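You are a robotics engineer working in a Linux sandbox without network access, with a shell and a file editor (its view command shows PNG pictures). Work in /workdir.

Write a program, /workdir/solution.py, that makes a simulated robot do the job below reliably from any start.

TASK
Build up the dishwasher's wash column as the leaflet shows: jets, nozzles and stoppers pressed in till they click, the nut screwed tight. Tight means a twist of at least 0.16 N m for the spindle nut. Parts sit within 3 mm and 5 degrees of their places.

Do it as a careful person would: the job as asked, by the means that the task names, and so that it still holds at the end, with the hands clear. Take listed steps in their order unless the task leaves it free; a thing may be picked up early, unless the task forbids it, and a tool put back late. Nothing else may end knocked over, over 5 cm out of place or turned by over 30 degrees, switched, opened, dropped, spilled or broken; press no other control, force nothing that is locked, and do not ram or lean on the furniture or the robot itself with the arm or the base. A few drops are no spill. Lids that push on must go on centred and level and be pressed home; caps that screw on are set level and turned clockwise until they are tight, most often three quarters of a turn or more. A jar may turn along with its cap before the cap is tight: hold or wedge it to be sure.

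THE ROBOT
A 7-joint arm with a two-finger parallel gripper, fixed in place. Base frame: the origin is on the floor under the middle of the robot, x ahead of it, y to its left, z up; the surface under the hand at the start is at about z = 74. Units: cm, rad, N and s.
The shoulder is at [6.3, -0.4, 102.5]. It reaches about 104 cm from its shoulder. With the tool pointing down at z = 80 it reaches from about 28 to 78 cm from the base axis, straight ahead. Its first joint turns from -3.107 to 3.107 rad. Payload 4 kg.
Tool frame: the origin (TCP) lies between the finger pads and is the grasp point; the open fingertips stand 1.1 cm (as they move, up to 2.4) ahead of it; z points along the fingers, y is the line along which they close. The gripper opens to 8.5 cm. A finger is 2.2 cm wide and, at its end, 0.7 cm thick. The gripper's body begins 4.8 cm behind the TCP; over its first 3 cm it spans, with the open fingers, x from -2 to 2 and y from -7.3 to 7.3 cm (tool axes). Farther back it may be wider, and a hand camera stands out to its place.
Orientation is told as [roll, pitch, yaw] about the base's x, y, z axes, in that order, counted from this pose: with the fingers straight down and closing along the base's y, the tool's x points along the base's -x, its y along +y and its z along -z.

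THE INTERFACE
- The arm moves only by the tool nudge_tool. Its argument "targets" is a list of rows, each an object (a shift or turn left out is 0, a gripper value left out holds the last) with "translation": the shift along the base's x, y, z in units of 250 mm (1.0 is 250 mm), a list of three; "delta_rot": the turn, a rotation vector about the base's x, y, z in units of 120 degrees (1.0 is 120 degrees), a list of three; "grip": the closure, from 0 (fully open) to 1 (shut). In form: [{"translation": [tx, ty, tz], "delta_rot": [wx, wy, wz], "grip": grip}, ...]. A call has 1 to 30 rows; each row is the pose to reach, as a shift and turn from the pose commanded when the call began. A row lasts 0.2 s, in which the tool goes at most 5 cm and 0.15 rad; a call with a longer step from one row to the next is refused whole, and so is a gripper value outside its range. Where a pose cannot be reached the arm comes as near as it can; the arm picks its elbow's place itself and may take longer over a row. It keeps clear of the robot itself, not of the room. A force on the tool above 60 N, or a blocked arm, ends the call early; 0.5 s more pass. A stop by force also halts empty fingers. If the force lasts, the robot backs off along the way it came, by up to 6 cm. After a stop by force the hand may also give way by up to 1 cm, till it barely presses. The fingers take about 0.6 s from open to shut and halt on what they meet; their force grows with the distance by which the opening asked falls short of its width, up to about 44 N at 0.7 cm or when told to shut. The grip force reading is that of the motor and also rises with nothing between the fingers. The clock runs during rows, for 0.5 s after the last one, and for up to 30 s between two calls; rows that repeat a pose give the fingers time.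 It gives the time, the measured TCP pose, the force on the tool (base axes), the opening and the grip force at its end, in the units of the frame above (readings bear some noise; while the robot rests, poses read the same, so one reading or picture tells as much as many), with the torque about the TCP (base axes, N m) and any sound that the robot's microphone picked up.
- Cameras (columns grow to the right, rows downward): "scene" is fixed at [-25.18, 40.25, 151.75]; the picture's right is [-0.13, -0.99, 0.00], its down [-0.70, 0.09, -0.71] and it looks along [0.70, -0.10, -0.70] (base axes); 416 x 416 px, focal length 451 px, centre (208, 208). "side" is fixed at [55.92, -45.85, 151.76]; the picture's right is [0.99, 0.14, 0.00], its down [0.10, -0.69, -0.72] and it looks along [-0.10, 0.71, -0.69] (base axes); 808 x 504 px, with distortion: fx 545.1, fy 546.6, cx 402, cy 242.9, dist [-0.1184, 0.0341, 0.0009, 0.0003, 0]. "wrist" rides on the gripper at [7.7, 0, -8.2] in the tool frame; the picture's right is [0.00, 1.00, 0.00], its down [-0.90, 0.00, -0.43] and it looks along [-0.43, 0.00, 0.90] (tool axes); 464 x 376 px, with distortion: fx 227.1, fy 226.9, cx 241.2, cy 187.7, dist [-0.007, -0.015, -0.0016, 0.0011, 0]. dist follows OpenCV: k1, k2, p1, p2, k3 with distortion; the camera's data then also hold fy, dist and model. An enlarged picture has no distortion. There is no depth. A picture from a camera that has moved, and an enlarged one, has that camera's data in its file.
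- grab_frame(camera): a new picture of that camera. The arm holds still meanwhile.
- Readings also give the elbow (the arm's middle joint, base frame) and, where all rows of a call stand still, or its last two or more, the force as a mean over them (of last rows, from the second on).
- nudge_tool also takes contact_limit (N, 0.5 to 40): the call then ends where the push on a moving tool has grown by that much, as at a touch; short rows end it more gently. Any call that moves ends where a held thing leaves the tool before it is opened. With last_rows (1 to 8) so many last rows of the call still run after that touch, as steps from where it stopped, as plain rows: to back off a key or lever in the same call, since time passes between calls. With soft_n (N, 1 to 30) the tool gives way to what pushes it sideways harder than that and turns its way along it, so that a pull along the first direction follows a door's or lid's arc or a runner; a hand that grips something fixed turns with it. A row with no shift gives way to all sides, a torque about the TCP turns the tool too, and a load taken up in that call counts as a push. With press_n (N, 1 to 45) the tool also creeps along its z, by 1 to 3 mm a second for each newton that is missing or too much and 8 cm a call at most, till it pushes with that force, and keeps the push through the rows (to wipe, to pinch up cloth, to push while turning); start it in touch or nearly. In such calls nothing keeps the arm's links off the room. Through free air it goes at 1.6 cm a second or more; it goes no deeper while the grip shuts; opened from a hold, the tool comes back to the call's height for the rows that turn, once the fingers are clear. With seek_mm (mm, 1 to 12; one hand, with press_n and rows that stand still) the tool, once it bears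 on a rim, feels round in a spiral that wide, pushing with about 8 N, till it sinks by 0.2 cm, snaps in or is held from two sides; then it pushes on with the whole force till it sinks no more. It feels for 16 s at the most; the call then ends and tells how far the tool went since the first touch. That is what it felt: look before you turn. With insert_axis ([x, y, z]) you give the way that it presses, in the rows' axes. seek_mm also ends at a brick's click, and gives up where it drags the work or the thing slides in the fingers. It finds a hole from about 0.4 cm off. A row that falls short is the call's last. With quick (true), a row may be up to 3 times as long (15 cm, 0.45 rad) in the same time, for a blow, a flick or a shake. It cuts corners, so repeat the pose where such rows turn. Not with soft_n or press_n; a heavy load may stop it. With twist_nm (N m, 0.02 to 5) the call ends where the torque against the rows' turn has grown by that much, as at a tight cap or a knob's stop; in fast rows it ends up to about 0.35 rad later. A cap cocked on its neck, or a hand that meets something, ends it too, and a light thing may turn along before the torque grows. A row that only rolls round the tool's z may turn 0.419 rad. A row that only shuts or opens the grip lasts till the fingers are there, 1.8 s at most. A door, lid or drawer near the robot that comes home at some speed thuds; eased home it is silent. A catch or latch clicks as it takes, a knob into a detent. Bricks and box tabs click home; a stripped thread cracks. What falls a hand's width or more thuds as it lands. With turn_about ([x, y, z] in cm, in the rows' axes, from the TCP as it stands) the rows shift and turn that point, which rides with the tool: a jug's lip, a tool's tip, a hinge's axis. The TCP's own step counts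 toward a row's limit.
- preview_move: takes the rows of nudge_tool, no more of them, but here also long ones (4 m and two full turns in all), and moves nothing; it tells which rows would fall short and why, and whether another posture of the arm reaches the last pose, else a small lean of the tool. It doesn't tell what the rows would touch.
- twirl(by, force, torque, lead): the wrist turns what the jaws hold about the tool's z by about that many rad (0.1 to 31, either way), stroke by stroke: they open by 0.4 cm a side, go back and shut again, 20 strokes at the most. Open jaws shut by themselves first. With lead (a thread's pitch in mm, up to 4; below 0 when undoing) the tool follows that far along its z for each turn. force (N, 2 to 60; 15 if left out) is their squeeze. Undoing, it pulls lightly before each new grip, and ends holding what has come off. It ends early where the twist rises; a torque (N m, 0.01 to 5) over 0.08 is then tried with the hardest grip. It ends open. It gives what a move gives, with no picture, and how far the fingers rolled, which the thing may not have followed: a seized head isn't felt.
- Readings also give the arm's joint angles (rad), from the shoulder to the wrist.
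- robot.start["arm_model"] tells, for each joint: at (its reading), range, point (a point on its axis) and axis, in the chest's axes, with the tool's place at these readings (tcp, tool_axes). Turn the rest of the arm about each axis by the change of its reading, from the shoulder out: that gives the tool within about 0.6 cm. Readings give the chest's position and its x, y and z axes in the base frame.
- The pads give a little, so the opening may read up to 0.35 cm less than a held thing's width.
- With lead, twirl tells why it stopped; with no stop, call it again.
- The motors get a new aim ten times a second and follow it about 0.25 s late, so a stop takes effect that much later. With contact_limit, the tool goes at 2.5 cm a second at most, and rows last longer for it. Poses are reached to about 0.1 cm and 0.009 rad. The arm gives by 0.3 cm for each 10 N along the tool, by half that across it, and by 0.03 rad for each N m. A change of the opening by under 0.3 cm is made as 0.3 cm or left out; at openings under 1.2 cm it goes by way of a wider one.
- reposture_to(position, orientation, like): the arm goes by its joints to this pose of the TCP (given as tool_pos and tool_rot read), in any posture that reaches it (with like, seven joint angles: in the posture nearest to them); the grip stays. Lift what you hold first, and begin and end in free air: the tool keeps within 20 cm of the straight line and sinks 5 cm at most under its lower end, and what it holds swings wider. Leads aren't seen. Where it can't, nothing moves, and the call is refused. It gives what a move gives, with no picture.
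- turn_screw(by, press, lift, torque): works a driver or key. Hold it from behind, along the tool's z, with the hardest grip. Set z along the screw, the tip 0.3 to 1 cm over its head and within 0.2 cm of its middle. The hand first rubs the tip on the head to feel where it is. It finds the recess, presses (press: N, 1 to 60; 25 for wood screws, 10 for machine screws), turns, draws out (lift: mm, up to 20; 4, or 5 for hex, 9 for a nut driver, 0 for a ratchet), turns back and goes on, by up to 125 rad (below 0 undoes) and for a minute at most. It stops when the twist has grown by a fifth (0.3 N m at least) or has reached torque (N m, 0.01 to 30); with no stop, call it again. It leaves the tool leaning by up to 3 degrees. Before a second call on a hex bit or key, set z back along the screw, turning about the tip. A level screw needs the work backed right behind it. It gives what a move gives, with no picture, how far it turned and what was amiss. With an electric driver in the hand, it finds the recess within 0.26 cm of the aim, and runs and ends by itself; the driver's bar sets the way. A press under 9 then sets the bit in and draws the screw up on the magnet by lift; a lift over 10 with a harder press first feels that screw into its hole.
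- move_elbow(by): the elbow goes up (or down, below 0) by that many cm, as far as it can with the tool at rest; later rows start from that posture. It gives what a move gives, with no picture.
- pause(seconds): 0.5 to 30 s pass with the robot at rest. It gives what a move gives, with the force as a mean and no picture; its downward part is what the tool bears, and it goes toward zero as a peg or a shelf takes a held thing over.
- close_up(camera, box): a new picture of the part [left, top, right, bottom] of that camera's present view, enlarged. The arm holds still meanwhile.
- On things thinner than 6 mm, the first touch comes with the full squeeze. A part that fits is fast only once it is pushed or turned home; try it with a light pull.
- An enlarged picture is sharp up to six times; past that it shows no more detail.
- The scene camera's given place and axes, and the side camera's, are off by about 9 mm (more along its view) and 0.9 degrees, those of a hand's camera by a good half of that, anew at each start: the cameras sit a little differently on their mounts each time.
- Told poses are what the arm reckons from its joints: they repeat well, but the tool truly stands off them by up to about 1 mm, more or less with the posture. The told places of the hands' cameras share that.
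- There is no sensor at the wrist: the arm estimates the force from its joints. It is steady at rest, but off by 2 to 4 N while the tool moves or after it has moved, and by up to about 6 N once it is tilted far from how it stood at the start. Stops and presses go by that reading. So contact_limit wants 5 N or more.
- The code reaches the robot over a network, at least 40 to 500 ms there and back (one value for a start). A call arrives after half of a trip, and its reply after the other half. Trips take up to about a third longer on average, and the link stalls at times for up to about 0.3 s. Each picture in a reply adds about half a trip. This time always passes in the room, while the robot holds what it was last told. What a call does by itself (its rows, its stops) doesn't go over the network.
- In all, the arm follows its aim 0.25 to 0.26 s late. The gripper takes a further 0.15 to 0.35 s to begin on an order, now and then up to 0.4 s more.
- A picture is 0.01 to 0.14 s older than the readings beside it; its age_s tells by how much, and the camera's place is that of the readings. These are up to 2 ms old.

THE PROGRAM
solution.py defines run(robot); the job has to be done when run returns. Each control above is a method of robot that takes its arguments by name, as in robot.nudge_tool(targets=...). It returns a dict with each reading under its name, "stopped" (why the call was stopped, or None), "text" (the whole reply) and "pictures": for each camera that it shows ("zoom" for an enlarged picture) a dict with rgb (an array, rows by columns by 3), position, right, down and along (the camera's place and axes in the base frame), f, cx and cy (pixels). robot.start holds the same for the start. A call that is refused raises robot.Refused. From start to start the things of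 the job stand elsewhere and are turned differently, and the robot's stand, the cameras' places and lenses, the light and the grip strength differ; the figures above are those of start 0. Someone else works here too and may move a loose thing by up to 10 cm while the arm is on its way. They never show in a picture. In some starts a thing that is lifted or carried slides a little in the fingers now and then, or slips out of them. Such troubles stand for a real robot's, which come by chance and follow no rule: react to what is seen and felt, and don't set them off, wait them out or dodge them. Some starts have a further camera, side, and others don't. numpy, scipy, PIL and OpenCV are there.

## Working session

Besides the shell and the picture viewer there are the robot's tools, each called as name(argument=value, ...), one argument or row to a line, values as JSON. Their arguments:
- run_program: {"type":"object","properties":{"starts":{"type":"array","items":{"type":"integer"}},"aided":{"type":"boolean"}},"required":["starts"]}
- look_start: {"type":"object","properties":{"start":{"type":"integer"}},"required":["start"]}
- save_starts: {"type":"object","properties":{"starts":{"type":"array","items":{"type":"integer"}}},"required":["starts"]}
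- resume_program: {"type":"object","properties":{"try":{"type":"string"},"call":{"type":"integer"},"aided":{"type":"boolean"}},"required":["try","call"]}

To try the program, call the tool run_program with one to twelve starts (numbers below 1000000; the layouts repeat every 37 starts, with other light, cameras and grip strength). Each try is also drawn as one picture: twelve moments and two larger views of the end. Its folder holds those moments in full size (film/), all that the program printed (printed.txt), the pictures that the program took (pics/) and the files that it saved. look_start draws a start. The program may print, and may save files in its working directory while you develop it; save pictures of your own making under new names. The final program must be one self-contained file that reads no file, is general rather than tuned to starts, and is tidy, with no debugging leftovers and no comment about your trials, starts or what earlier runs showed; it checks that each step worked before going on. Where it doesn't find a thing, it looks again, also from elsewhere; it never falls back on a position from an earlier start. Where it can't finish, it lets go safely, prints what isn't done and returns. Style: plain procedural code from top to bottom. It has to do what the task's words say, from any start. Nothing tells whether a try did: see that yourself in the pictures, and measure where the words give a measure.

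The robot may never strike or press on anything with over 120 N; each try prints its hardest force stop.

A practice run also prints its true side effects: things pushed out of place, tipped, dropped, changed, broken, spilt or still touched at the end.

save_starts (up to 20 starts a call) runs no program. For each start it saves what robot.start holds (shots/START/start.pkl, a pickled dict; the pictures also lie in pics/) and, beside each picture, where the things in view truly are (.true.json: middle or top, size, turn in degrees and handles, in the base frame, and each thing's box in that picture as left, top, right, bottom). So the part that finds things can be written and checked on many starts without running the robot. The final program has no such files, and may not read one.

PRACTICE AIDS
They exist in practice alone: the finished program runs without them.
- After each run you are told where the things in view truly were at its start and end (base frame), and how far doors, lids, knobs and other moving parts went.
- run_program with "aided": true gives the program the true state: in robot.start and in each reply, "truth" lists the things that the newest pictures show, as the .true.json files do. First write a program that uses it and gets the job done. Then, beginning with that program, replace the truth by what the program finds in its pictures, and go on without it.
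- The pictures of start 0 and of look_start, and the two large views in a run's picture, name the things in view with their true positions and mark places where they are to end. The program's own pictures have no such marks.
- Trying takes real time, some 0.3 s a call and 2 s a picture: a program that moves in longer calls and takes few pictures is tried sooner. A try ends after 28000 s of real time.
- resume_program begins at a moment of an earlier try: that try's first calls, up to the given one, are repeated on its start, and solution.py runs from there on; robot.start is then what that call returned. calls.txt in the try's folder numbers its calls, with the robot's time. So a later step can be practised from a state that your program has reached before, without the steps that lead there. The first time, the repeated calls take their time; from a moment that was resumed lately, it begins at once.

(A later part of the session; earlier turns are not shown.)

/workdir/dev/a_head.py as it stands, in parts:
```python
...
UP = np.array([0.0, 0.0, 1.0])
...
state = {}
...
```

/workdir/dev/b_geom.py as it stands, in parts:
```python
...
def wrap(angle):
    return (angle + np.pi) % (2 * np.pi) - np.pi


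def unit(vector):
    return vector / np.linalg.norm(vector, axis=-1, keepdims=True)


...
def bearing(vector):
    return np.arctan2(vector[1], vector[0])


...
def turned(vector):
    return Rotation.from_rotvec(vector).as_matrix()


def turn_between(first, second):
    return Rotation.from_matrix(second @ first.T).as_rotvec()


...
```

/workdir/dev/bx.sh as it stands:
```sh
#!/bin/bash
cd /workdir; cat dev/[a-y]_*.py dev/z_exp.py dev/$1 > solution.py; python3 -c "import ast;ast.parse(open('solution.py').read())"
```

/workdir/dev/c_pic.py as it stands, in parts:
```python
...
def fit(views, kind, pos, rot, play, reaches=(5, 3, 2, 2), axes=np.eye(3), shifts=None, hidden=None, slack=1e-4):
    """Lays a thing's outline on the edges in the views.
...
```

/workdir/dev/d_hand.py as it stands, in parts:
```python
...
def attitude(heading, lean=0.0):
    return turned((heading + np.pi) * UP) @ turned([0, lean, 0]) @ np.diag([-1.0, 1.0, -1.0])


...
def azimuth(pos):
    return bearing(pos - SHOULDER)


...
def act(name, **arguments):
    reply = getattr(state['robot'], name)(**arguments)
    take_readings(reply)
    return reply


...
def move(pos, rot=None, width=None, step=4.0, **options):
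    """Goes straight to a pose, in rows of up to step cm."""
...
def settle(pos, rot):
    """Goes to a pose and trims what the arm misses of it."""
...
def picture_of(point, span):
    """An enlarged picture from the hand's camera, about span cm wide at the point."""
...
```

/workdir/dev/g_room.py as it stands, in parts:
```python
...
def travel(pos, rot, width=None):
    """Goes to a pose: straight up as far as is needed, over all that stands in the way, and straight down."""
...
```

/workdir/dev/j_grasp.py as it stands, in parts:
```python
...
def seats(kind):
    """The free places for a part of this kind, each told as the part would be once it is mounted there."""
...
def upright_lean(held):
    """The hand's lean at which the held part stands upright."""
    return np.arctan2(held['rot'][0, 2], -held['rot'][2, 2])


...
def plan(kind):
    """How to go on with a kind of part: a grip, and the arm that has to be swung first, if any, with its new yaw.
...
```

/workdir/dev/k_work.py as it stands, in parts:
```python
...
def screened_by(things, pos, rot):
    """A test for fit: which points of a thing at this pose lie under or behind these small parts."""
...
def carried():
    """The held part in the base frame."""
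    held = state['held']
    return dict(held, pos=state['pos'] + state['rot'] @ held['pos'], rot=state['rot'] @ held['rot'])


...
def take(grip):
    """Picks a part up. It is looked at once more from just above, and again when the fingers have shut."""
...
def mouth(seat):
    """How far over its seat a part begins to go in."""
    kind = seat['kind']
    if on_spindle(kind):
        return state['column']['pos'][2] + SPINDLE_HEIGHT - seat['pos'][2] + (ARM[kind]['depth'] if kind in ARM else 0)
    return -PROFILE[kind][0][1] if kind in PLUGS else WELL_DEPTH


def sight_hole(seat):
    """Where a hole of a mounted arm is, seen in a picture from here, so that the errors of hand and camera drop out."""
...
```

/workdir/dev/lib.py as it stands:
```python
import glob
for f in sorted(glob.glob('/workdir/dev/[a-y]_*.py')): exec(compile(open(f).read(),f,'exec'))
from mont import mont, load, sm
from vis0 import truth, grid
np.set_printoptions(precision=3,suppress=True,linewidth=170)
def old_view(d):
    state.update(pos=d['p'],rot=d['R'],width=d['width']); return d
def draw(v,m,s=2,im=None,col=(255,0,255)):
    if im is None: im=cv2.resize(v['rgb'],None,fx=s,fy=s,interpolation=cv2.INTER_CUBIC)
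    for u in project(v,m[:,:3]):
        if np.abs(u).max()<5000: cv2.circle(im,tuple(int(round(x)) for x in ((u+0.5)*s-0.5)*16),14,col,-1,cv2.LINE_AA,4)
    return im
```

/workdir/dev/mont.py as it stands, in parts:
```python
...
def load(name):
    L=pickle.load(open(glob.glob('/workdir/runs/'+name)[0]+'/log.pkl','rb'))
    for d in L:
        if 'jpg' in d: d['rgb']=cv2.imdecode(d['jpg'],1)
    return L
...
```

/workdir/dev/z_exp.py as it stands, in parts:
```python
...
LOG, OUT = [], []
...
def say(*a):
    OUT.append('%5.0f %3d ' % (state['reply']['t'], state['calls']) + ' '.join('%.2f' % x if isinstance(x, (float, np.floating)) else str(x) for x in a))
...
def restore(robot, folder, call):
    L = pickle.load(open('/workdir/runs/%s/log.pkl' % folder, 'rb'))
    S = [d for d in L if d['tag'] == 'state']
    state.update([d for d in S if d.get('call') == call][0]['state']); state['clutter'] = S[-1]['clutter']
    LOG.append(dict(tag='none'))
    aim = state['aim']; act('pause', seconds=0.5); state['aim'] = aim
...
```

```bash
cd /workdir/dev; cat j_grasp.py m_run.py z_exp.py
```

```text
# ---------------------------------------------------------------- planning

def mounted(kind):
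    return [thing for thing in state['things'] if thing['kind'] == kind and thing.get('mounted')]


def loose(kind):
    return [thing for thing in state['things'] if thing['kind'] == kind and not thing.get('mounted')]


def on_spindle(kind):
    return kind in (*TWO_SIDED, *ARM)


def proper_yaw(kind):
    return bearing(state['column']['rot'][:, 0]) + (np.pi / 2 if kind == 'rinse arm' else 0)


def seats(kind):
    """The free places for a part of this kind, each told as the part would be once it is mounted there."""
    base = mounted(PLUGS[kind][0])[0] if kind in PLUGS else state['column']
    if kind in PLUGS:
        spots = [(side * x, 0, 0) for x in PLUGS[kind][1] for side in (-1, 1)]
    elif on_spindle(kind):
        stack = sum(len(mounted(other)) * thickness for other, thickness in THICKNESS.items())
        spots = [(0, 0, BOSS_HEIGHT + stack + (ARM[kind]['depth'] if kind in ARM else 0))]
    else:
        spots = [(*BUNG_WELL, 0)] if kind == 'bung' else [(*well, -WELL_DEPTH) for well in CUP_WELLS]
    places = [dict(kind=kind, pos=base['pos'] + base['rot'] @ spot, rot=turned(proper_yaw(kind) * UP), mounted=base, spot=np.array(spot, float)) for spot in spots]
    return [place for place in places if all(np.linalg.norm(place['pos'] - other['pos']) > 1 for other in mounted(kind))]


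def riders(arm):
    return [thing for thing in state['things'] if thing.get('mounted') is arm]


def turn_arm_model(arm, yaw):
    """Notes that a mounted arm, with what is pressed into it, stands at this yaw."""
    arm['rot'] = turned(yaw * UP)
    for plug in riders(arm):
        plug['pos'] = arm['pos'] + arm['rot'] @ plug['spot']


def contacts(part, for_seat):
    """Ways for the pads to meet a part: the hand's heading, the width between them, and the points at which they touch."""
    kind, axis = part['kind'], part['rot'][:, 2]
    radius, low, high = HOLD[kind][:3]
    line = part['pos'] + np.outer(np.linspace(low, high, 7)[1:-1], axis)
    if kind in ARM:
        return [(bearing(side * part['rot'][:, 0]), 2 * radius, line + x * part['rot'][:, 0]) for side in (-1, 1) for x in (0, -3.5, 3.5, -7, 7)]
    if abs(axis[2]) > 0.98:
        return [(heading, 2 * radius, line) for heading in np.arange(24) * np.pi / 12]
    ways, corners = [(bearing(side * axis), 2 * radius, line) for side in (-1, 1)], np.vstack(solids_of(part))
    for heading in [] if for_seat else bearing(axis) + np.arange(48) * np.pi / 24:
        across = corners @ flat(heading + np.pi / 2)
        ends = np.array([corners[across < across.min() + 0.03].mean(0), corners[across > across.max() - 0.03].mean(0)])
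        if abs(np.sin(heading - bearing(axis))) > 0.1 and np.ptp(across) > 0.88 * np.linalg.norm(ends[1] - ends[0]):
            ways.append((heading, np.ptp(across), ends))
    return ways


def in_hand(part, pos, rot, width):
    """The part in the frame of a hand at this pose. The pads set it straight if it lies nearly square to them."""
    held = dict(kind=part['kind'], pos=(part['pos'] - pos) @ rot, rot=rot.T @ part['rot'], width=width)
    if abs(held['rot'][1, 2]) < 0.21:
        centre, axis, across = centre_of(held) * [1, 0, 1], unit(held['rot'][:, 2] * [1, 0, 1]), np.array([0.0, 1.0, 0.0])
        held['rot'] = np.stack([np.cross(across, axis), across, axis], 1)
        held['pos'] = held['pos'] + centre - centre_of(held)
    return held


def upright_lean(held):
    """The hand's lean at which the held part stands upright."""
    return np.arctan2(held['rot'][0, 2], -held['rot'][2, 2])


def finger_points(width, opening, lean):
    return np.vstack([underside(width, lean)[0], underside(opening, lean)[0]])


def effort(pos, rot):
    return max(strain(pos, rot), strain(pos + 6 * UP, rot))


def grips(part, for_seat):
    """Ways to take a part, best first. With for_seat, the pads leave free the end that goes into its seat."""
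    kind, things, grid = part['kind'], others(part), window(centre_of(part), 12 if part['kind'] in ARM else 8, 0.05)
    fine, coarse = height_map(grid, things), room_map(things, 0.8)
    maps = [(gap, cv2.dilate(fine, disc(grid, margin)), cost) for gap, margin, cost in ((0.7, 0.35, 0), (0.4, 0.2, 0.15), (0.22, 0.1, 0.4))]
    slides, lifts, found = np.arange(-12, 13) * 0.1, np.arange(40) * 0.1, []
    for heading, width, line in contacts(part, for_seat):
        tip = tip_reach(width)
        for lean in np.radians([-30, -20, -15, -10, -5, 0, 10, 20, 30, 45, 60] if len(line) > 2 else [-15, 0, 20, 40]):
            rot = attitude(heading, lean)
            start = line.mean(0) - tip * rot[:, 2]
            held, load = in_hand(part, start, rot, width), effort(start, rot)
            if load >= 1 or for_seat and not can_stand(held):
                continue
            doubt = sum(np.linalg.norm(turn_between(rot, tried)) < 0.3 for tried in part.get('tried', []))
            body = 0.5 - headroom(state['room'], coarse, underside(width + 1.4, lean)[1] @ rot.T + start)
            corners = lattice([-PAD_HALF_WIDTH, PAD_HALF_WIDTH], [0], [tip - 3.75, tip]) @ rot.T
            for gap, heights, cost in maps:
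                starts = start + np.outer(slides, flat(heading))
                floor = -headroom(grid, heights, finger_points(width, width + 2 * gap, lean) @ rot.T + starts[:, None])
                poses = starts[:, None] + (np.maximum(floor + 0.05, body)[:, None] + lifts)[..., None] * UP
                x, _, z = np.moveaxis((line - poses[:, :, None]) @ rot, -1, 0)
                depth = np.clip(np.minimum(tip - z, PAD_HALF_WIDTH - np.abs(x)), -0.1, 0.7)
                depth = depth.mean(-1) if len(line) > 2 else 0.5 * depth.min(-1) + 0.2 * depth.max(-1)
                costs = np.interp(depth, [0.07, 0.08, 0.15, 0.35, 0.7], [99, 3, 1.6, 0.5, 0]) + 0.15 * np.abs(x.mean(-1)) + 0.03 * np.abs(tip - 1.1 - z.mean(-1))
                if for_seat:
                    spare = ((poses[:, :, None] + corners - part['pos']) @ part['rot'][:, 2]).min(-1) - HOLD[kind][3]
                    costs += np.interp(spare, [-0.41, -0.4, -0.01, 0, 0.15], [99, 1.1, 0.8, 0.25, 0]) + 99 * (kind == 'nut') * (np.abs(x.mean(-1)) > 0.05)
                best = np.unravel_index(costs.argmin(), costs.shape)
                if costs[best] < 9:
                    found.append(dict(part=part, pos=poses[best], rot=rot, opening=width + 2 * gap, held=in_hand(part, poses[best], rot, width),
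                                      floor=starts[best[0], 2] + floor[best[0]],
                                      cost=costs[best] + cost + 0.6 * doubt + 0.6 * load ** 2 + 0.5 * abs(lean) + 0.1 * apart(line.mean(0), centre_of(part))))
    return sorted(found, key=lambda grip: grip['cost'])


def can_stand(held):
    """Whether the hand can lean so that the held part stands upright; for the nut it must not lean at all."""
    lean = upright_lean(held)
    return abs(held['rot'][1, 2]) < 0.1 and (abs(lean) < 0.06 if held['kind'] == 'nut' else -0.75 < lean < 1.55)


def seat_maps(kind):
    """The free seats for a kind, each with the height maps that the fingers and the rest of the hand have to clear there."""
    things = [thing for thing in state['things'] if not (on_spindle(kind) and thing['kind'] == 'spindle')]
    coarse, found = room_map(things, 0.6), []
    for seat in seats(kind):
        grid = window(seat['pos'], 12 if kind in ARM else 8, 0.1)
        found.append((seat, grid, cv2.dilate(height_map(grid, things), disc(grid, 0.2)), coarse))
    return found


def sag(seat):
    """How far a seat sinks under a push, since the arms rock on the spindle."""
    return 0.05 * abs(seat['spot'][0]) if seat['kind'] in PLUGS else 0.0


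def seating(held, maps):
    """The best way to put the held part on a free seat, or None. It tells the hand's attitude, and how far short of the seat it has to stop."""
    kind, lean, found = held['kind'], upright_lean(held), []
    fingers, body = finger_points(held['width'], held['width'] + 0.8, lean), underside(held['width'] + 0.8, lean)[1]
    for seat, grid, fine, coarse in maps if can_stand(held) else []:
        for heading in proper_yaw(kind) + np.arange(0, 2 * np.pi, np.pi if kind in ARM else np.pi / 18):
            rot = attitude(heading, lean)
            pos = seat['pos'] - rot @ held['pos']
            load = max(effort(pos, rot), strain(pos + (10 if on_spindle(kind) else 3) * UP, rot))
            if load >= 1:
                continue
            room = headroom(state['room'], coarse, body @ rot.T + pos) - sag(seat) - 0.2
            short = max(0, -room, -headroom(grid, fine, fingers @ rot.T + pos))
            if on_spindle(kind) and abs(held['pos'][0]) < 3:
                short = max(short, state['column']['pos'][2] + SPINDLE_HEIGHT - pos[2] - 4.4 * np.cos(lean))
            if short <= HOLD[kind][4] and not (kind in PLUGS and room < 0):
                turn = abs(wrap(heading - azimuth(pos)))
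                found.append(dict(seat=seat, rot=rot, short=short, cost=0.8 * load ** 2 + 0.1 * short + 0.15 * max(0, 2 - room) + 0.05 * turn))
    return min(found, key=lambda way: way['cost'], default=None)


def parking_places():
    """Clear places on the trays' floors, the handiest first."""
    room, level = state['room'], state['table'] + TRAY_FLOOR
    clear = cv2.distanceTransform(np.uint8(np.abs(room_map(state['things'], 0) - level) < 0.1), cv2.DIST_L2, 5) * room['cell']
    y, x = np.indices(room['size']) * room['cell'] + (room['corner'] - SHOULDER[:2])[::-1, None, None]
    score = np.where(clear > 2, np.minimum(clear, 4.2) + 10 - np.maximum(np.abs(np.hypot(x, y) - 52), 8) / 6 + 0.01 * clear, 0).astype(np.float32)
    return [place for place, _ in peaks(score, room, level, 0, 3)][:4]


def parking(held, places, heights):
    """The best way to lay the held part down so that it can be taken better: upright, or else a plug on its side."""
    kind, found = held['kind'], []
    corners = np.vstack(solids_of(held))
    for lean in np.r_[np.radians([-25, -10, 0, 15, 30, 45, 60]), np.clip(upright_lean(held), -0.45, 1.05)]:
        fingers, body = finger_points(held['width'], held['width'] + 1.0, lean), underside(held['width'] + 1.0, lean)[1]
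        for place in places:
            for heading in azimuth(place) + np.arange(-5, 6) * 0.5:
                rot = attitude(heading, lean)
                pos = place - rot @ centre_of(held)
                pos[2] = place[2] - (corners @ rot[2]).min()
                drop = max(0, place[2] - pos[2] - (fingers @ rot[2]).min(), 0.5 - headroom(state['room'], heights, body @ rot.T + pos))
                axis, load = rot @ held['rot'][:, 2], effort(pos, rot)
                tilt = np.arccos(np.clip(abs(axis[2]) if kind in TWO_SIDED else axis[2], -1, 1))
                lying = abs(tilt - np.pi / 2) + 0.3 * max(0, abs(wrap(bearing(axis) - azimuth(place))) - 0.8)
                miss = min(4 * tilt + 0.1, lying) if kind in COLOURED else min(tilt, lying + 1)
                if load < 1 and drop < 0.8:
                    found.append(dict(pos=pos + drop * UP, rot=rot, cost=2 * miss + drop + 0.6 * load ** 2 + 0.3 * abs(lean)
                                      + 0.01 * apart(place, state['pos']) + 0.02 * max(0, apart(place, SHOULDER) - 58)))
    return min(found, key=lambda way: way['cost'], default=None)


def swing_path(arm, yaw):
    """The hand's poses for turning a mounted arm to this yaw by one of its ends, or None if it cannot be done."""
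    now, kind, found = bearing(arm['rot'][:, 0]), arm['kind'], []
    heights, width = room_map(others(arm, *riders(arm)), 0.8), ARM[kind]['width']
    hand = np.vstack(underside(width + 1.6, 0))
    angles = np.linspace(now, now + wrap(yaw - now), int(abs(wrap(yaw - now)) / 0.06) + 2)
    if any(headroom(state['room'], state['clutter'], arm['pos'] + np.outer([-17, -13, 13, 17], flat(angle))) < 2.5 for angle in angles):
        return None
    for end in (0, np.pi):
        for facing in (0, np.pi):
            path = [(arm['pos'] + (ARM[kind]['length'] / 2 - 4) * flat(angle + end) + (tip_reach(width) - 0.8 * ARM[kind]['depth']) * UP,
                     attitude(angle + end + facing)) for angle in angles]
            load = max(effort(*pose) for pose in path)
            if load < 1 and all(headroom(state['room'], heights, hand @ rot.T + pos) > 0.3 for pos, rot in path):
                found.append((load, path))
    return min(found, key=lambda way: way[0], default=(0, None))[1]


def best_grip(parts, for_seat, dearest):
    """The best grip on one of these parts, either to mount it or to lay it down elsewhere; None if there is none."""
    options = sorted((grip for part in parts for grip in grips(part, for_seat) if grip['cost'] < dearest), key=lambda grip: grip['cost'])
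    best, least = None, np.inf
    if options:
        maps, places, heights = seat_maps(parts[0]['kind']), parking_places(), room_map(state['things'], 0.8)
        for grip in options[:60 if for_seat else 25]:
            way = grip['cost'] < least - 0.3 and (seating(grip['held'], maps) if for_seat else parking(grip['held'], places, heights))
            if way and grip['cost'] + way['cost'] < least:
                best, least = dict(grip, way=way, for_seat=for_seat), grip['cost'] + way['cost']
    return best


def plan(kind):
    """How to go on with a kind of part: a grip, and the arm that has to be swung first, if any, with its new yaw.

    A sure grip that leads to the seat comes first, then laying a part down where it is better to take, then any grip.
    """
    arms = [arm for name in ARM for arm in mounted(name)][::-1]
    awkward = [part for part in loose(kind) if not part.get('parked') and kind not in ARM]
    for parts, for_seat, dearest in ((loose(kind), True, 1.45), (awkward, False, 2.0), (loose(kind), True, 9), (loose(kind), False, 9)):
        grip = best_grip(parts, for_seat, dearest)
        if grip:
            return grip, None, None
        for turn in np.radians([30, -30, 60, -60, 90, -90]) if parts else []:
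            for arm in arms:
                now = bearing(arm['rot'][:, 0])
                if swing_path(arm, now + turn):
                    turn_arm_model(arm, now + turn)
                    grip = best_grip(parts, for_seat, dearest)
                    turn_arm_model(arm, now)
                    if grip:
                        return grip, arm, now + turn
    return None, None, None


# ---------------------------------------------------------------- the job

def get_bearings():
    """Finds the column, calibrates the hand's camera on it, and finds the trays and the parts."""
    scene = act('grab_frame', camera='scene')['pictures']['scene']
    middle = scene['position'] + scene['along'] * (state['table'] - scene['position'][2]) / scene['along'][2]
    note_lens(act('grab_frame', camera='wrist')['pictures']['wrist'])
    straighten_arm()
    edges = outline('column', None)
    for radius in (58, 48, 64):
        views = survey(azimuth(middle), 1.04, radius)
        finds = spot(views, window(middle, 44, 0.4), edges[edges[:, 2] == 0], state['table'] + BLOCK[2], np.radians(np.arange(0, 360, 4)), 0.35, 5)
        column = finds and dict(kind='column', pos=finds[0][1], rot=turned(finds[0][2] * UP))
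        if column:
            trios = [stereo_views(azimuth(column['pos']) + turn) for turn in (-0.6, 0, 0.6)]
            if calibrate(column, views):
                break
    else:
        raise Unfinished('the base is not to be found')
    state.update(column=column, things=[column, dict(column, kind='spindle')])
    views = [corrected(view, state['camera error']) for view in views]
    points = np.vstack([stereo_points([corrected(view, state['camera error']) for view in trio]) for trio in trios])
    for kind in TRAY:
        tray = find_tray(views, kind)
        state['things'] += [tray] if tray else []
    map_clutter(points)
    for kind in COUNT:
        find_in(views, kind)
        map_clutter(points)


def build():
    get_bearings()
    for kind in LEAFLET:
        if kind == 'nut':
            align_arms()
        mount(kind)
    if not align_arms():
        raise Unfinished('the arms are not in line with the base')


# ---- experiment scaffolding
import pickle, traceback, time
LOG, OUT = [], []
np.set_printoptions(precision=2, suppress=True, linewidth=250)
def say(*a):
    OUT.append('%5.0f %3d ' % (state['reply']['t'], state['calls']) + ' '.join('%.2f' % x if isinstance(x, (float, np.floating)) else str(x) for x in a))
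def brief(tag, r=None):
    r = r or state['reply']
    say(tag, 'p', r['tool_pos'], 'F', r['force'], 'w', r['width'], r['grip_force'], 'stop', (r['stopped'] or '')[:50], r.get('heard', ''))
def keep(tag, v):
    d = {k: x for k, x in v.items() if k not in ('smooth', 'rgb') and not isinstance(k, tuple)}
    d.update(tag=tag, p=state['pos'], R=state['rot'], width=state['width'], jpg=cv2.imencode('.jpg', v['rgb'], [1, 95])[1], held=state['held'], n=len(LOG))
    LOG.append(d)
    return v
def snapshot():
    return pickle.loads(pickle.dumps({k: v for k, v in state.items() if not isinstance(k, tuple) and k not in ('robot', 'reply', 'clutter')}))
def fixed_shot(tag, point, span, cam='scene'):
    aim = state['aim']
    if cam not in state: state[cam] = act('grab_frame', camera=cam)['pictures'][cam]
    c = state[cam]
    q = np.array(point, float) - c['position']
    z = q @ c['along']
    u = np.array([c['cx'] + c['f'] * (q @ c['right']) / z, c['cy'] + c['f'] * (q @ c['down']) / z])
    size = np.array(c['rgb'].shape[1::-1], float)
    half = size / 2 * max(span * c['f'] / z / size[0], 1 / 6)
    u = np.clip(u, half, size - half)
    r = act('close_up', camera=cam, box=np.r_[u - half, u + half].tolist())
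    state['aim'] = aim
    return keep(tag, r['pictures']['zoom'])
def wrap_call(name, before=None, after=None):
    f = globals()[name]
    def g(*a, **k):
        old = state.get('tag'); state['tag'] = name if name not in ('act', 'picture_of', 'fit', 'travel', 'look_at', 'picture_of_held') else old
        try:
            if before: before(*a, **k)
            r = f(*a, **k)
            if after: after(r, *a, **k)
            return r
        except Setback as e:
            if not hasattr(e, 'told'): e.told = 1; say('!! SETBACK in', name, str(e)[:150], state['pos'], 'w', state['width'], state['reply']['joint angles'], '#%d' % len(LOG))
            raise
        finally:
            state['tag'] = old
    globals()[name] = g
deg = lambda a: '%.0f' % np.degrees(a)
def _act(r, name, **k):
    state['calls'] += 1
    if state['calls'] > state.get('limit', 9999): state['limit'] = 99999; raise KeyError('too many calls')
    if name == 'twirl': brief('  twirl', r)
    elif 'seek_mm' in k: say('   seek', r['text'][-330:].replace('\n', ' | '), r['tool_pos'])
    elif name == 'nudge_tool' and (r['stopped'] or r.get('heard')) and state['tag'] not in ('touch_down', 'park'): brief('   .%s %s' % (state['tag'], k.get('contact_limit', '')), r)
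def _fit(r, views, kind, pos, rot, *a, **k):
    if state['tag'] == 'sight_held': LOG[-1].setdefault('fits', []).append((kind, r[0], r[1])); state['shares'] = state.get('shares', [])[-2:] + [round(float(r[2]), 2)]
    elif state['tag'] in ('refit_loose', 'sits'):
        say('    fit', state['tag'], kind, 'share', float(r[2]), 'd', r[0] - pos, 'turn', np.degrees(turn_between(rot, r[1])).round(0), '#%d' % (len(LOG) - 1))
        LOG[-1].setdefault('fits', []).append((kind, r[0], r[1]))
    elif 'jpg' in LOG[-1]: LOG[-1]['last'] = (kind, r[0], r[1])
def _arm(r, arm, view, yaws):
    say('    arm', arm['kind'], 'share', float(r[2]), 'd', r[0] - arm['pos'], 'dyaw %.2f' % np.degrees(wrap(bearing(r[1][:, 0]) - bearing(arm['rot'][:, 0]))), 'off %.2f' % np.degrees(wrap(2 * (bearing(r[1][:, 0]) - proper_yaw(arm['kind']))) / 2), '#%d' % (len(LOG) - 1))
    LOG[-1]['fits'] = [(arm['kind'], r[0], r[1])]
def _plan(r, kind):
    g, arm, yaw = r
    if g: say('  plan', kind, 'seat' if g['for_seat'] else 'PARK', centre_of(g['part']), 'tilt', deg(np.arccos(g['part']['rot'][2, 2])), 'lean', deg(lean_of(g['rot'])), deg(lean_of(g['way']['rot'])), 'head', deg(wrap(heading_of(g['rot']) - azimuth(g['pos']))), 'w', g['held']['width'], g['opening'], 'cost', g['cost'], g['way']['cost'], 'short', g['way'].get('short', ''), 'SWING %s' % deg(wrap(yaw - bearing(arm['rot'][:, 0]))) if arm else '')
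def _mount(kind):
    state['limit'] = min(state['calls'] + 260, 1500); say('MOUNT', kind); LOG.append(dict(tag='state', kind=kind, call=state['calls'], state=snapshot()))
def _ident(t, views, kind, centre, reach):
    say('  identify', kind, centre, 'share', float(t[1]), t[0] and centre_of(t[0]), t[0] and t[0]['rot'][:, 2], '#%d' % (len(LOG) - 1))
    LOG[-1]['ask'] = (kind, centre)
    if t[0]: LOG[-1]['fits'] = [(kind, t[0]['pos'], t[0]['rot'])]
def instrument():
    wrap_call('act', after=_act)
    wrap_call('picture_of', after=lambda v, *a: keep(state['tag'], v))
    wrap_call('fit', after=_fit); wrap_call('refit_arm', after=_arm); wrap_call('plan', after=_plan); wrap_call('mount', before=_mount); wrap_call('identify', after=_ident)
    wrap_call('touch_down', after=lambda r, *a: say('   rise', float(r)))
    wrap_call('take', after=lambda r, g: say('   taken w', state['width'], 'held', state['held']['pos'], 'lean', deg(upright_lean(state['held'])), state.get('shares'), '#%d' % (len(LOG) - 1)))
    wrap_call('sight_held', after=lambda r: say('    held d', centre_of(in_fingers(r[0])) - centre_of(state['as seen'] or state['held']), 'y %.2f' % ((r[0]['pos'] - state['pos']) @ state['rot'][:, 1]), deg(upright_lean(in_fingers(r[0])) - upright_lean(state['as seen'] or state['held'])), state['shares'][-2:], '#%d' % (len(LOG) - 1)))
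    wrap_call('feel_in', before=lambda w: say('  seat', w['seat']['spot'], 'lean', deg(lean_of(w['rot'])), 'head', deg(wrap(heading_of(w['rot']) - azimuth(w['seat']['pos']))), 'short', float(w['short'])),
              after=lambda r, w: say('   fed', 'NO' if r is None else 'h %.2f sag %.2f' % (state['pos'][2] - r[2], sag(w['seat'])), state['heard']))
    wrap_call('press', before=lambda: state.update(p0=state['pos']), after=lambda r: say('   press', r, state['pos'] - state['p0'], state['reply']['force']))
    wrap_call('sits', after=lambda r, *a: say('   sits', r))
    wrap_call('tighten', after=lambda r, *a: say('   tight', r))
    wrap_call('calibrate', after=lambda r, c, v: say('cal', r, state['camera error'], c['pos']))
    for n in ('search', 'swing', 'park', 'press_with_fingertips', 'align_arms', 'regain'): wrap_call(n, before=lambda *a, n=n: say('  >', n))
    for n in ('refit_loose', 'sight_hole', 'sight_arm', 'survey', 'stereo_views', 'examine', 'travel', 'put_on_seat'): wrap_call(n)
def begin(robot):
    state.update({'robot': robot, 'camera error': np.zeros(6), 'heard': '', 'offsets': [np.zeros(3)], 'things': [], 'held': None, 'as seen': None, 'last seen': [], 'table': 74.0, 'room': window(SHOULDER, 110, 0.4), 'calls': 0})
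    state['clutter'] = np.full(state['room']['size'], 94, np.float32)
    take_readings(robot.start)
def run(robot):
    try:
        begin(robot); instrument()
        experiment(robot)
        say('DONE')
    except Exception as e:
        say('ENDED', repr(e) if isinstance(e, (Unfinished, Setback)) else traceback.format_exc()); print(OUT[-1][-400:])
    try: fixed_shot('end', state['column']['pos'] + 5 * UP, 40)
    except Exception: pass
    LOG.append(dict(tag='state', kind='end', state=snapshot(), clutter=state['clutter']))
    for d in LOG:
        if d['tag'] in ('stereo_views',): d.pop('jpg', None)
    pickle.dump(LOG, open('log.pkl', 'wb'))
    open('out.txt', 'w').write('\n'.join(OUT) + '\n')
def restore(robot, folder, call):
    L = pickle.load(open('/workdir/runs/%s/log.pkl' % folder, 'rb'))
    S = [d for d in L if d['tag'] == 'state']
    state.update([d for d in S if d.get('call') == call][0]['state']); state['clutter'] = S[-1]['clutter']
    LOG.append(dict(tag='none'))
    aim = state['aim']; act('pause', seconds=0.5); state['aim'] = aim
def verbose():
    def after(r, path, width=None, **k):
        say('      go', state['tag'], len(path), path[-1][0], k, '->', r['tool_pos'], r['force'], r['ft_torque'], 'w', r['width'], (r['stopped'] or '')[:200], r.get('heard', ''))
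    f = globals()['follow']
    def g(path, width=None, **k):
        r = f(path, width, **k); after(r, path, width, **k); return r
    globals()['follow'] = g
```

```bash
cd /workdir/dev; cat c_pic.py | sed -n 1,139p; cat pv.py; grep -n "fed\|press \|seat \[" ../runs/016_start0/out.txt | head -60
```

```text
# ---------------------------------------------------------------- pictures

def told_pose(picture):
    left, _, right = np.linalg.svd(np.stack([picture['right'], picture['down'], picture['along']], 1))
    return np.array(picture['position'], float), left @ right


def corrected(view, error):
    """The view with its camera's told place put right by the error of its mount."""
    pos, rot = view['told']
    return dict(view, pos=pos + rot @ error[:3], rot=rot @ turned(error[3:]))


def project(view, points):
    local = (np.asarray(points, float) - view['pos']) @ view['rot']
    depth = np.maximum(local[..., 2], 1e-3)
    return np.stack([view['cx'] - 0.5 + view['f'] * local[..., 0] / depth,
                     view['cy'] - 0.5 + view['f'] * local[..., 1] / depth], -1)


def sight_lines(view, pixels):
    x, y = np.moveaxis((np.asarray(pixels, float) + 0.5 - [view['cx'], view['cy']]) / view['f'], -1, 0)
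    return unit(np.stack([x, y, np.ones_like(x)], -1) @ view['rot'].T)


def on_level(view, pixels, z):
    rays = sight_lines(view, pixels)
    return view['pos'] + rays * ((z - view['pos'][2]) / rays[..., 2])[..., None]


def in_picture(view, pixels, margin=0):
    height, width = view['rgb'].shape[:2]
    return np.all((pixels >= margin) & (pixels <= [width - 1 - margin, height - 1 - margin]), -1)


def sample(image, pixels):
    pixels = np.clip(pixels, -9, 9999).astype(np.float32)
    return cv2.remap(image, pixels[..., 0], pixels[..., 1], cv2.INTER_LINEAR)


def pixels_and_normals(view, edges):
    pixels = project(view, edges[:, :3])
    along = unit(project(view, edges[:, :3] + 0.01 * edges[:, 3:]) - pixels + 1e-9)
    return pixels, along[:, ::-1] * [1, -1]


def snap(view, edges, reach, shift=0):
    """For each edge sample: the picture's nearest clear edge, its normal and a weight."""
    pixels, normals = pixels_and_normals(view, edges)
    pixels = pixels + shift
    steps = np.arange(-int(reach) - 3, int(reach) + 4)
    strip = sum(sample(view['smooth'], pixels[:, None] + steps[:, None] * normals[:, None] + aside * (normals[:, ::-1] * [-1, 1])[:, None])
                for aside in (-1.5, 0, 1.5)) / 3
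    slope = np.linalg.norm(strip[:, 2:] - strip[:, :-2], axis=-1) / 2
    middle, steps = slope[:, 1:-1], steps[2:-2]
    merit = np.sqrt(middle) * (middle >= slope[:, :-2]) * (middle > slope[:, 2:]) * np.exp(-0.5 * (steps / reach) ** 2)
    best, rows = merit.argmax(1), np.arange(len(edges))
    before, peak, after = (slope[rows, best + k] for k in range(3))
    offset = steps[best] + np.clip(0.5 * (before - after) / np.minimum(before - 2 * peak + after, -1e-6), -0.5, 0.5)
    weight = np.clip((peak - 1.0) / 3, 0, 1) * (merit.max(1) > 0) * in_picture(view, pixels, reach + 4)
    return pixels + offset[:, None] * normals, normals, weight


def best_shift(view, edges, reach, stride=2):
    """The shift in the picture that lays the edge samples best on its edges, and how well (0 to 1)."""
    if ('grain', stride) not in view:
        soft = cv2.GaussianBlur(view['smooth'], (0, 0), 0.5 * stride)
        dx, dy = (cv2.Sobel(soft, cv2.CV_32F, *order)[::stride, ::stride] / 8 for order in ((1, 0), (0, 1)))
        scale = (dx * dx + dy * dy).sum(-1) + 4
        view['grain', stride] = np.dstack([(dx * dx - dy * dy).sum(-1) / scale, 2 * (dx * dy).sum(-1) / scale])
    pixels, normals = pixels_and_normals(view, edges)
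    count = int(reach / stride)
    cells = np.round(pixels / stride).astype(int)
    grain = cv2.copyMakeBorder(view['grain', stride], *[2 * count] * 4, cv2.BORDER_CONSTANT)
    total = np.zeros((2 * count + 1, 2 * count + 1), np.float32)
    for (x, y), (nx, ny) in zip(cells + count, normals):
        patch = grain[y:y + 2 * count + 1, x:x + 2 * count + 1]
        if min(x, y) >= 0 and patch.shape[:2] == total.shape:
            total += patch[..., 0] * np.float32(nx * nx - ny * ny) + patch[..., 1] * np.float32(2 * nx * ny)
    y, x = np.unravel_index(total.argmax(), total.shape)
    return stride * np.array([x - count, y - count]), total.max() / len(edges)


def behind_fingers(view, points):
    """Which points the fingers hide in a picture of the hand's camera."""
    pos, rot = view['hand']
    eye, local = (view['pos'] - pos) @ rot, (points - pos) @ rot
    hidden = np.zeros(len(points), bool)
    for low, high in hand_boxes(view['width'], 0.3)[:FINGER_BOXES]:
        near, far = np.sort([(low - 0.04 - eye) / (local - eye + 1e-9), (high + 0.04 - eye) / (local - eye + 1e-9)], 0)
        hidden |= near.max(1) < np.minimum(far.min(1), 1)
    return hidden


def seen_edges(view, kind, pos, rot, hidden=None):
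    """The edge samples of a thing that show in the view, in the thing's own frame."""
    edges = outline(kind, (view['pos'] - pos) @ rot)
    points = edges[:, :3] @ rot.T + pos
    keep = ~behind_fingers(view, points) & in_picture(view, project(view, points), 6)
    return edges[keep if hidden is None else keep & ~hidden(view, edges[:, :3])]


def fit(views, kind, pos, rot, play, reaches=(5, 3, 2, 2), axes=np.eye(3), shifts=None, hidden=None, slack=1e-4):
    """Lays a thing's outline on the edges in the views.

    play tells how far it may be from the given pose, in shifts along and turns about the axes, and
    slack how far each camera may be off. Returns the pose and the share of the outline that the pictures bear out.
    """
    stiffness = 1 / np.r_[play, [slack] * 2 * len(views)] ** 2
    change, start_pos, start_rot, share = np.zeros(len(stiffness)), pos, rot, 0.0

    def aside(number):
        return views[number]['rot'][:, :2] @ change[6 + 2 * number:8 + 2 * number]

    for index, reach in enumerate(reaches):
        marks = []
        for number, view in enumerate(views):
            edges = seen_edges(view, kind, pos, rot, hidden)
            if len(edges) > 4:
                shift = shifts[number] if shifts and index == 0 else 0
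                marks.append((number, edges[:, :3], *snap(view, placed(edges, pos + aside(number), rot), reach, shift)))
        if not marks:
            return pos, rot, 0.0
        for tolerance in (20 * reach if shifts and index == 0 else reach, reach / 2, reach / 3):
            rows, errors = [], []
            for number, points, found, normals, _ in marks:
                view, lever = views[number], points @ rot.T
                pixels = project(view, pos + aside(number) + lever)
                slope = np.stack([((project(view, pos + aside(number) + lever + 0.01 * way) - pixels) * normals).sum(1) * 100 for way in axes.T], 1)
                rows.append(np.hstack([slope, np.cross(lever @ axes, slope), np.kron(np.eye(len(views))[number], slope @ axes.T @ view['rot'][:, :2])]))
                errors.append(((found - pixels) * normals).sum(1))
            rows, errors, clear = np.vstack(rows), np.concatenate(errors), np.concatenate([m[4] for m in marks])
            weights = 0.3 * clear / (1 + (errors / tolerance) ** 2) ** 2
            change += np.linalg.solve(rows.T @ (weights[:, None] * rows) + np.diag(stiffness), rows.T @ (weights * errors) - stiffness * change)
            pos, rot = start_pos + axes @ change[:3], turned(axes @ change[3:6]) @ start_rot
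        share = np.mean(clear * (np.abs(errors) < 1.2))
    return pos, rot, share
# pv.py RUN idx cols scale : pictures with the fitted outlines
import sys; sys.path.insert(0,'/workdir/dev')
from lib import *
L=load(sys.argv[1]); byn={d['n']:d for d in L if 'n' in d}
a=sys.argv[2]
idx=eval(a) if a[0]=='[' or a.startswith('range') else [n for n,d in byn.items() if any(x in str(d['tag']) for x in a.split(','))]
ims=[]
for n in idx:
    v=byn[n]; im=v['rgb'].copy()
    if len(sys.argv)<6:
      for (kind,pos,rot),col in zip(v.get('fits',[]),[(0,255,0),(255,0,255),(0,255,255),(255,255,0)]*9):
        e=seen_edges(v,kind,pos,rot) if 'hand' in v else outline(kind,None)
        if len(e): im=draw(v,placed(e,pos,rot),1,im,col)
    ims.append(im)
mont(ims,int(sys.argv[3]),labels=[f"{n} {byn[n]['tag']}" for n in idx],scale=float(sys.argv[4]))
22:  212 152   plan bung seat [72.84 19.26 76.19] tilt 0 lean 10 10 head -46 w 2.60 4.00 cost 0.46 0.07 short 0.05 
25:  229 162   seat [ 0.  -4.7  0. ] lean 10 head -57 short 0.73
27:  242 171    fed h 0.81 sag 0.00 
31:  245 175   plan cup seat [42.96 51.06 76.1 ] tilt 0 lean 0 -0 head 36 w 4.30 5.70 cost 0.12 0.03 short 0.16 
34:  265 188   seat [-6.2  1.2 -2.2] lean 2 head 19 short 0.18
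36:  277 196    fed h 0.23 sag 0.00 
40:  281 200   plan cup seat [68.72 26.33 76.1 ] tilt 0 lean 0 0 head 52 w 4.30 5.70 cost 0.16 0.12 short 0.16 
43:  297 212   seat [ 6.2  1.2 -2.2] lean 1 head -21 short 0.04
45:  311 222    fed h 0.09 sag 0.00 
49:  315 226   plan ring seat [55.49  9.81 74.8 ] tilt 0 lean 0 0 head 49 w 3.20 4.60 cost 0.52 0.26 short 2.60 
53:  332 238   seat [0. 0. 2.] lean 1 head -2 short 2.61
59:  352 253    fed h 2.60 sag 0.00 
63:  355 257   plan wash arm seat [24.39 51.44 76.89] tilt 2 lean 0 -0 head -25 w 3.00 4.40 cost 0.29 0.17 short 1.69 
66:  376 273   seat [0.  0.  4.4] lean -0 head -2 short 1.69
74:  402 291    fed h 5.58 sag 0.00 
79:  408 297   plan stopper seat [38.13 55.36 75.62] tilt 1 lean 0 0 head -60 w 2.00 3.40 cost 0.61 0.00 short 0 
82:  422 305   seat [-14.4   0.    0. ] lean 0 head -2 short 0.00
86:  432 312    fed h -0.57 sag 0.72 
87:  438 317    .press  p [60.18, 35.09, 82.95] F [-7.0, -4.4, 26.7] w 1.95 43.80 stop  snap
88:  438 317    press True [ 0.    0.06 -0.41] [-7.0, -4.4, 26.7]
90:  443 320   plan stopper seat [36.32 49.25 75.41] tilt 0 lean 0 0 head 77 w 2.00 3.40 cost 0.61 0.05 short 0 
93:  457 330   seat [14.4  0.   0. ] lean 0 head -3 short 0.00
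97:  468 337    fed h -0.62 sag 0.72 
98:  471 340    .press  p [35.38, 19.95, 82.9] F [-7.8, -5.1, 30.0] w 1.95 44.10 stop  snap
99:  471 340    press True [ 0.   -0.05 -0.43] [-7.8, -5.1, 30.0]
101:  476 343   plan jet seat [27.52 44.73 75.69] tilt 0 lean 0 -0 head -19 w 1.60 3.00 cost 0.56 0.00 short 0 
104:  492 355   seat [-10.   0.   0.] lean 0 head -2 short 0.00
108:  504 364    fed h -0.31 sag 0.50 
109:  507 366    .press  p [56.35, 32.71, 83.37] F [-2.7, -2.9, 15.8] w 1.60 44.70 stop  snap
110:  507 366    press True [-0.02  0.06 -0.24] [-2.7, -2.9, 15.8]
118:  549 391   plan jet seat [52.86  7.25 75.2 ] tilt 90 lean -10 80 head -37 w 1.60 3.00 cost 1.03 0.37 short 0 
122:  568 405   seat [-5.2  0.   0. ] lean 80 head 88 short 0.00
126:  586 415    fed h -0.11 sag 0.26 
127:  589 418    .press  p [53.14, 28.76, 82.64] F [-3.2, -2.5, 24.4] w 1.56 44.10 stop  snap
128:  589 418    press True [ 0.01  0.02 -0.16] [-3.2, -2.5, 24.4]
136:  636 447   plan jet seat [52.21  7.17 75.2 ] tilt 90 lean -5 85 head -26 w 1.60 3.00 cost 0.84 0.62 short 0 
140:  654 460   seat [5.2 0.  0. ] lean 84 head -92 short 0.00
144:  670 471    fed h -0.17 sag 0.26 
145:  674 475    .press  p [42.5, 26.12, 82.41] F [-3.2, -0.5, 34.3] w 1.56 43.60 stop  snap
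146:  674 475    press True [-0.02  0.01 -0.19] [-3.2, -0.5, 34.3]
154:  719 504   plan jet seat [52.88  7.19 75.19] tilt 90 lean -5 85 head -28 w 1.60 3.00 cost 0.84 0.80 short 0 
158:  736 517   seat [10.  0.  0.] lean 84 head -92 short 0.00
165:  756 533    fed h -0.51 sag 0.50 
166:  757 534    .press  p [38.57, 23.39, 82.22] F [-0.1, -1.0, 15.9] w 1.56 43.60 stop  snap
167:  757 534    press True [ 0.01  0.   -0.17] [-0.1, -1.0, 15.9]
169:  761 537   plan bush seat [31.65 37.37 75.19] tilt 0 lean 0 0 head 64 w 2.40 3.80 cost 0.32 0.00 short 0 
172:  780 548   seat [0.  0.  5.4] lean -0 head -2 short 0.00
179:  807 568    fed h 0.00 sag 0.00 
183:  811 572   plan rinse arm seat [78.06 14.82 76.53] tilt 3 lean -5 -7 head -151 w 2.30 3.70 cost 1.38 0.07 short 0 
186:  829 584   seat [0.  0.  8.2] lean -6 head 88 short 0.00
189:  847 593    fed h -0.22 sag 0.00 
194:  854 599   plan nozzle seat [66.48 12.88 75.69] tilt 0 lean 0 0 head 18 w 1.40 2.80 cost 0.55 0.00 short 0 
197:  866 607   seat [13.  0.  0.] lean -0 head 3 short 0.00
231:  952 686    fed NO 
234:  966 697   plan nozzle seat [52.88  7.34 75.49] tilt 0 lean 0 -0 head 126 w 1.40 2.80 cost 0.56 0.00 short 0 
237:  982 707   seat [13.  0.  0.] lean -0 head 2 short 0.00
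271: 1076 791    fed NO 
274: 1091 802   plan nozzle seat [53.02  7.48 75.49] tilt 0 lean 0 0 head 21 w 1.40 2.80 cost 0.56 0.00 short 0 
277: 1103 811   seat [13.  0.  0.] lean 0 head 3 short 0.00
286: 1132 836    fed h -0.95 sag 0.65 
```

```bash
cd /workdir/dev; cat > p14.py <<'EOF'
def prepare():
    restore(state['robot'], '016_start0', 599)
    S = pickle.load(open('/workdir/runs/017_start0/log.pkl', 'rb'))[-1]['state']
    state['offsets'] = [np.median(S['offsets'], 0)] * 5; state['camera error'] = S['camera error']
    act('pause', seconds=0.5)
    state['limit'] = 9999
    grip, arm, yaw = plan('nozzle')
    take(grip)
def aim_at(ahead, aside, h, which=-1):
    for _ in range(3):
        try:
            seat = seats('nozzle')[which]
            heading = min(bearing(seat['mounted']['rot'][:, 0]) + np.array([0, np.pi]), key=lambda a: abs(wrap(a - azimuth(seat['pos']))))
            rot = attitude(heading, upright_lean(state['held']))
            over = seat['pos'] - rot @ state['held']['pos'] + (mouth(seat) + 1.5) * UP
            travel(over, rot) if np.linalg.norm(over - state['pos']) > 2 else move(over, rot)
            place = sight_hole(seat)
            break
        except Setback: pass
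    out = unit((place - seat['mounted']['pos']) * [1, 1, 0])
    A = np.stack([np.cross(UP, out), out, UP], 1)
    pos = place - rot @ state['held']['pos']
    settle(pos + A @ [ahead, aside, h], rot)
    return pos, A, place, seat
def rocked(seat, view, place, A):
    arm = seat['mounted']
    best = None
    for tilt in (0, 0.03, 0.06):
      for dy in (0, 0.04, -0.04, 0.08, -0.08):
        rot = turned(A[:, 0] * tilt) @ turned(dy * UP) @ arm['rot']
        r = fit([view], arm['kind'], arm['pos'], rot, [0.02, 0.02, 0.02, 0.03, 0.03, 0.1], (8, 5, 3, 2, 2), hidden=screened_by([carried()], arm['pos'], rot))
        if best is None or r[2] > best[2]: best = r
    LOG[-1]['fits'] = [(arm['kind'], best[0], best[1])]
    return (best[0] + best[1] @ seat['spot'] - place) @ A, best[2], turn_between(arm['rot'], best[1]) @ A
def experiment(robot):
    prepare()
    for ahead, aside in [(0, 0), (0.1, 0), (-0.1, 0), (0, 0.1), (0, -0.1)]:
        pos, A, place, seat = aim_at(ahead, aside, 1.1)
        say('TRIAL', ahead, aside)
        for h in np.arange(0.9, -0.55, -0.15):
            move(pos + A @ [ahead, aside, h])
            f = state['reply']['force']
            state['tag'] = 'step'; view = picture_of(place, 6)
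            say('  h', h, (state['pos'] - pos) @ A, f, 'hole', *rocked(seat, view, place, A), state['heard'], '#%d' % (len(LOG) - 1))
            if f[2] > 8: break
        if 'snap' in state['heard']: return
        move(np.r_[state['pos'][:2], pos[2] + 1.3], step=0.3)
        move(np.r_[state['pos'][:2], pos[2] + 2.3])
EOF
./bx.sh p14.py
```

```text
(no output)
```

resume_program(
  try="016_start0",
  call=599,
)

```text
start 0: the program ran to its end; ended at 974 s after 146 calls; force stops 0; side effects: rinse nozzle3 is still touched; picture: runs/021_start0/film.png
truly, at the start (base frame, cm): wash column middle [47.8, 27.4, 81.1], turned -149.0 degrees; filter cup middle [43.0, 50.9, 76.1], turned -135.0 degrees; filter cup middle [68.7, 26.2, 76.1], turned 156.0 degrees; drain bung middle [72.8, 19.1, 76.2], turned -45.0 degrees; slip ring middle [25.4, 33.2, 74.8], turned -45.0 degrees; slip ring middle [55.4, 9.6, 74.8], turned 82.0 degrees; spacer bush middle [31.7, 37.2, 75.2], turned 13.0 degrees; wash arm middle [24.4, 51.3, 76.5], turned 45.0 degrees; rinse arm middle [78.0, 14.7, 76.2], turned -142.0 degrees; wash jet middle [12.6, 46.7, 74.8], turned 125.0 degrees; wash jet middle [19.1, 35.5, 75.2], turned 27.0 degrees; wash jet middle [27.6, 44.6, 75.7], turned -45.0 degrees; wash jet middle [18.4, 52.6, 74.8], turned -125.0 degrees; arm stopper middle [36.3, 49.1, 75.4], turned 53.0 degrees; arm stopper middle [38.2, 55.2, 75.6], turned -45.0 degrees; rinse nozzle middle [63.4, 0.0, 75.1], turned 143.0 degrees
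truly, at the end (base frame, cm): wash column middle [47.8, 27.4, 81.1], turned -149.0 degrees; filter cup middle [53.8, 29.7, 76.5], turned -172.0 degrees; filter cup middle [43.1, 23.3, 76.5], turned 93.0 degrees; drain bung middle [45.3, 31.3, 76.6], turned -32.0 degrees; slip ring middle [25.4, 33.3, 74.8], turned -45.0 degrees; slip ring middle [47.8, 27.5, 79.4], turned 62.0 degrees; spacer bush middle [47.7, 27.5, 83.2], turned -77.0 degrees; wash arm middle [47.8, 27.5, 81.1], turned 32.0 degrees; rinse arm middle [47.8, 27.5, 85.0], turned 121.0 degrees; wash jet middle [52.2, 30.3, 81.7], turned -71.0 degrees; wash jet middle [43.4, 24.7, 81.7], turned 58.0 degrees; wash jet middle [56.2, 32.8, 81.7], turned -59.0 degrees; wash jet middle [39.4, 22.1, 81.7], turned 159.0 degrees; arm stopper middle [35.6, 19.7, 81.7], turned -49.0 degrees; arm stopper middle [60.0, 35.2, 81.7], turned -12.0 degrees; rinse nozzle middle [63.4, 0.0, 75.1], turned 143.0 degrees
```

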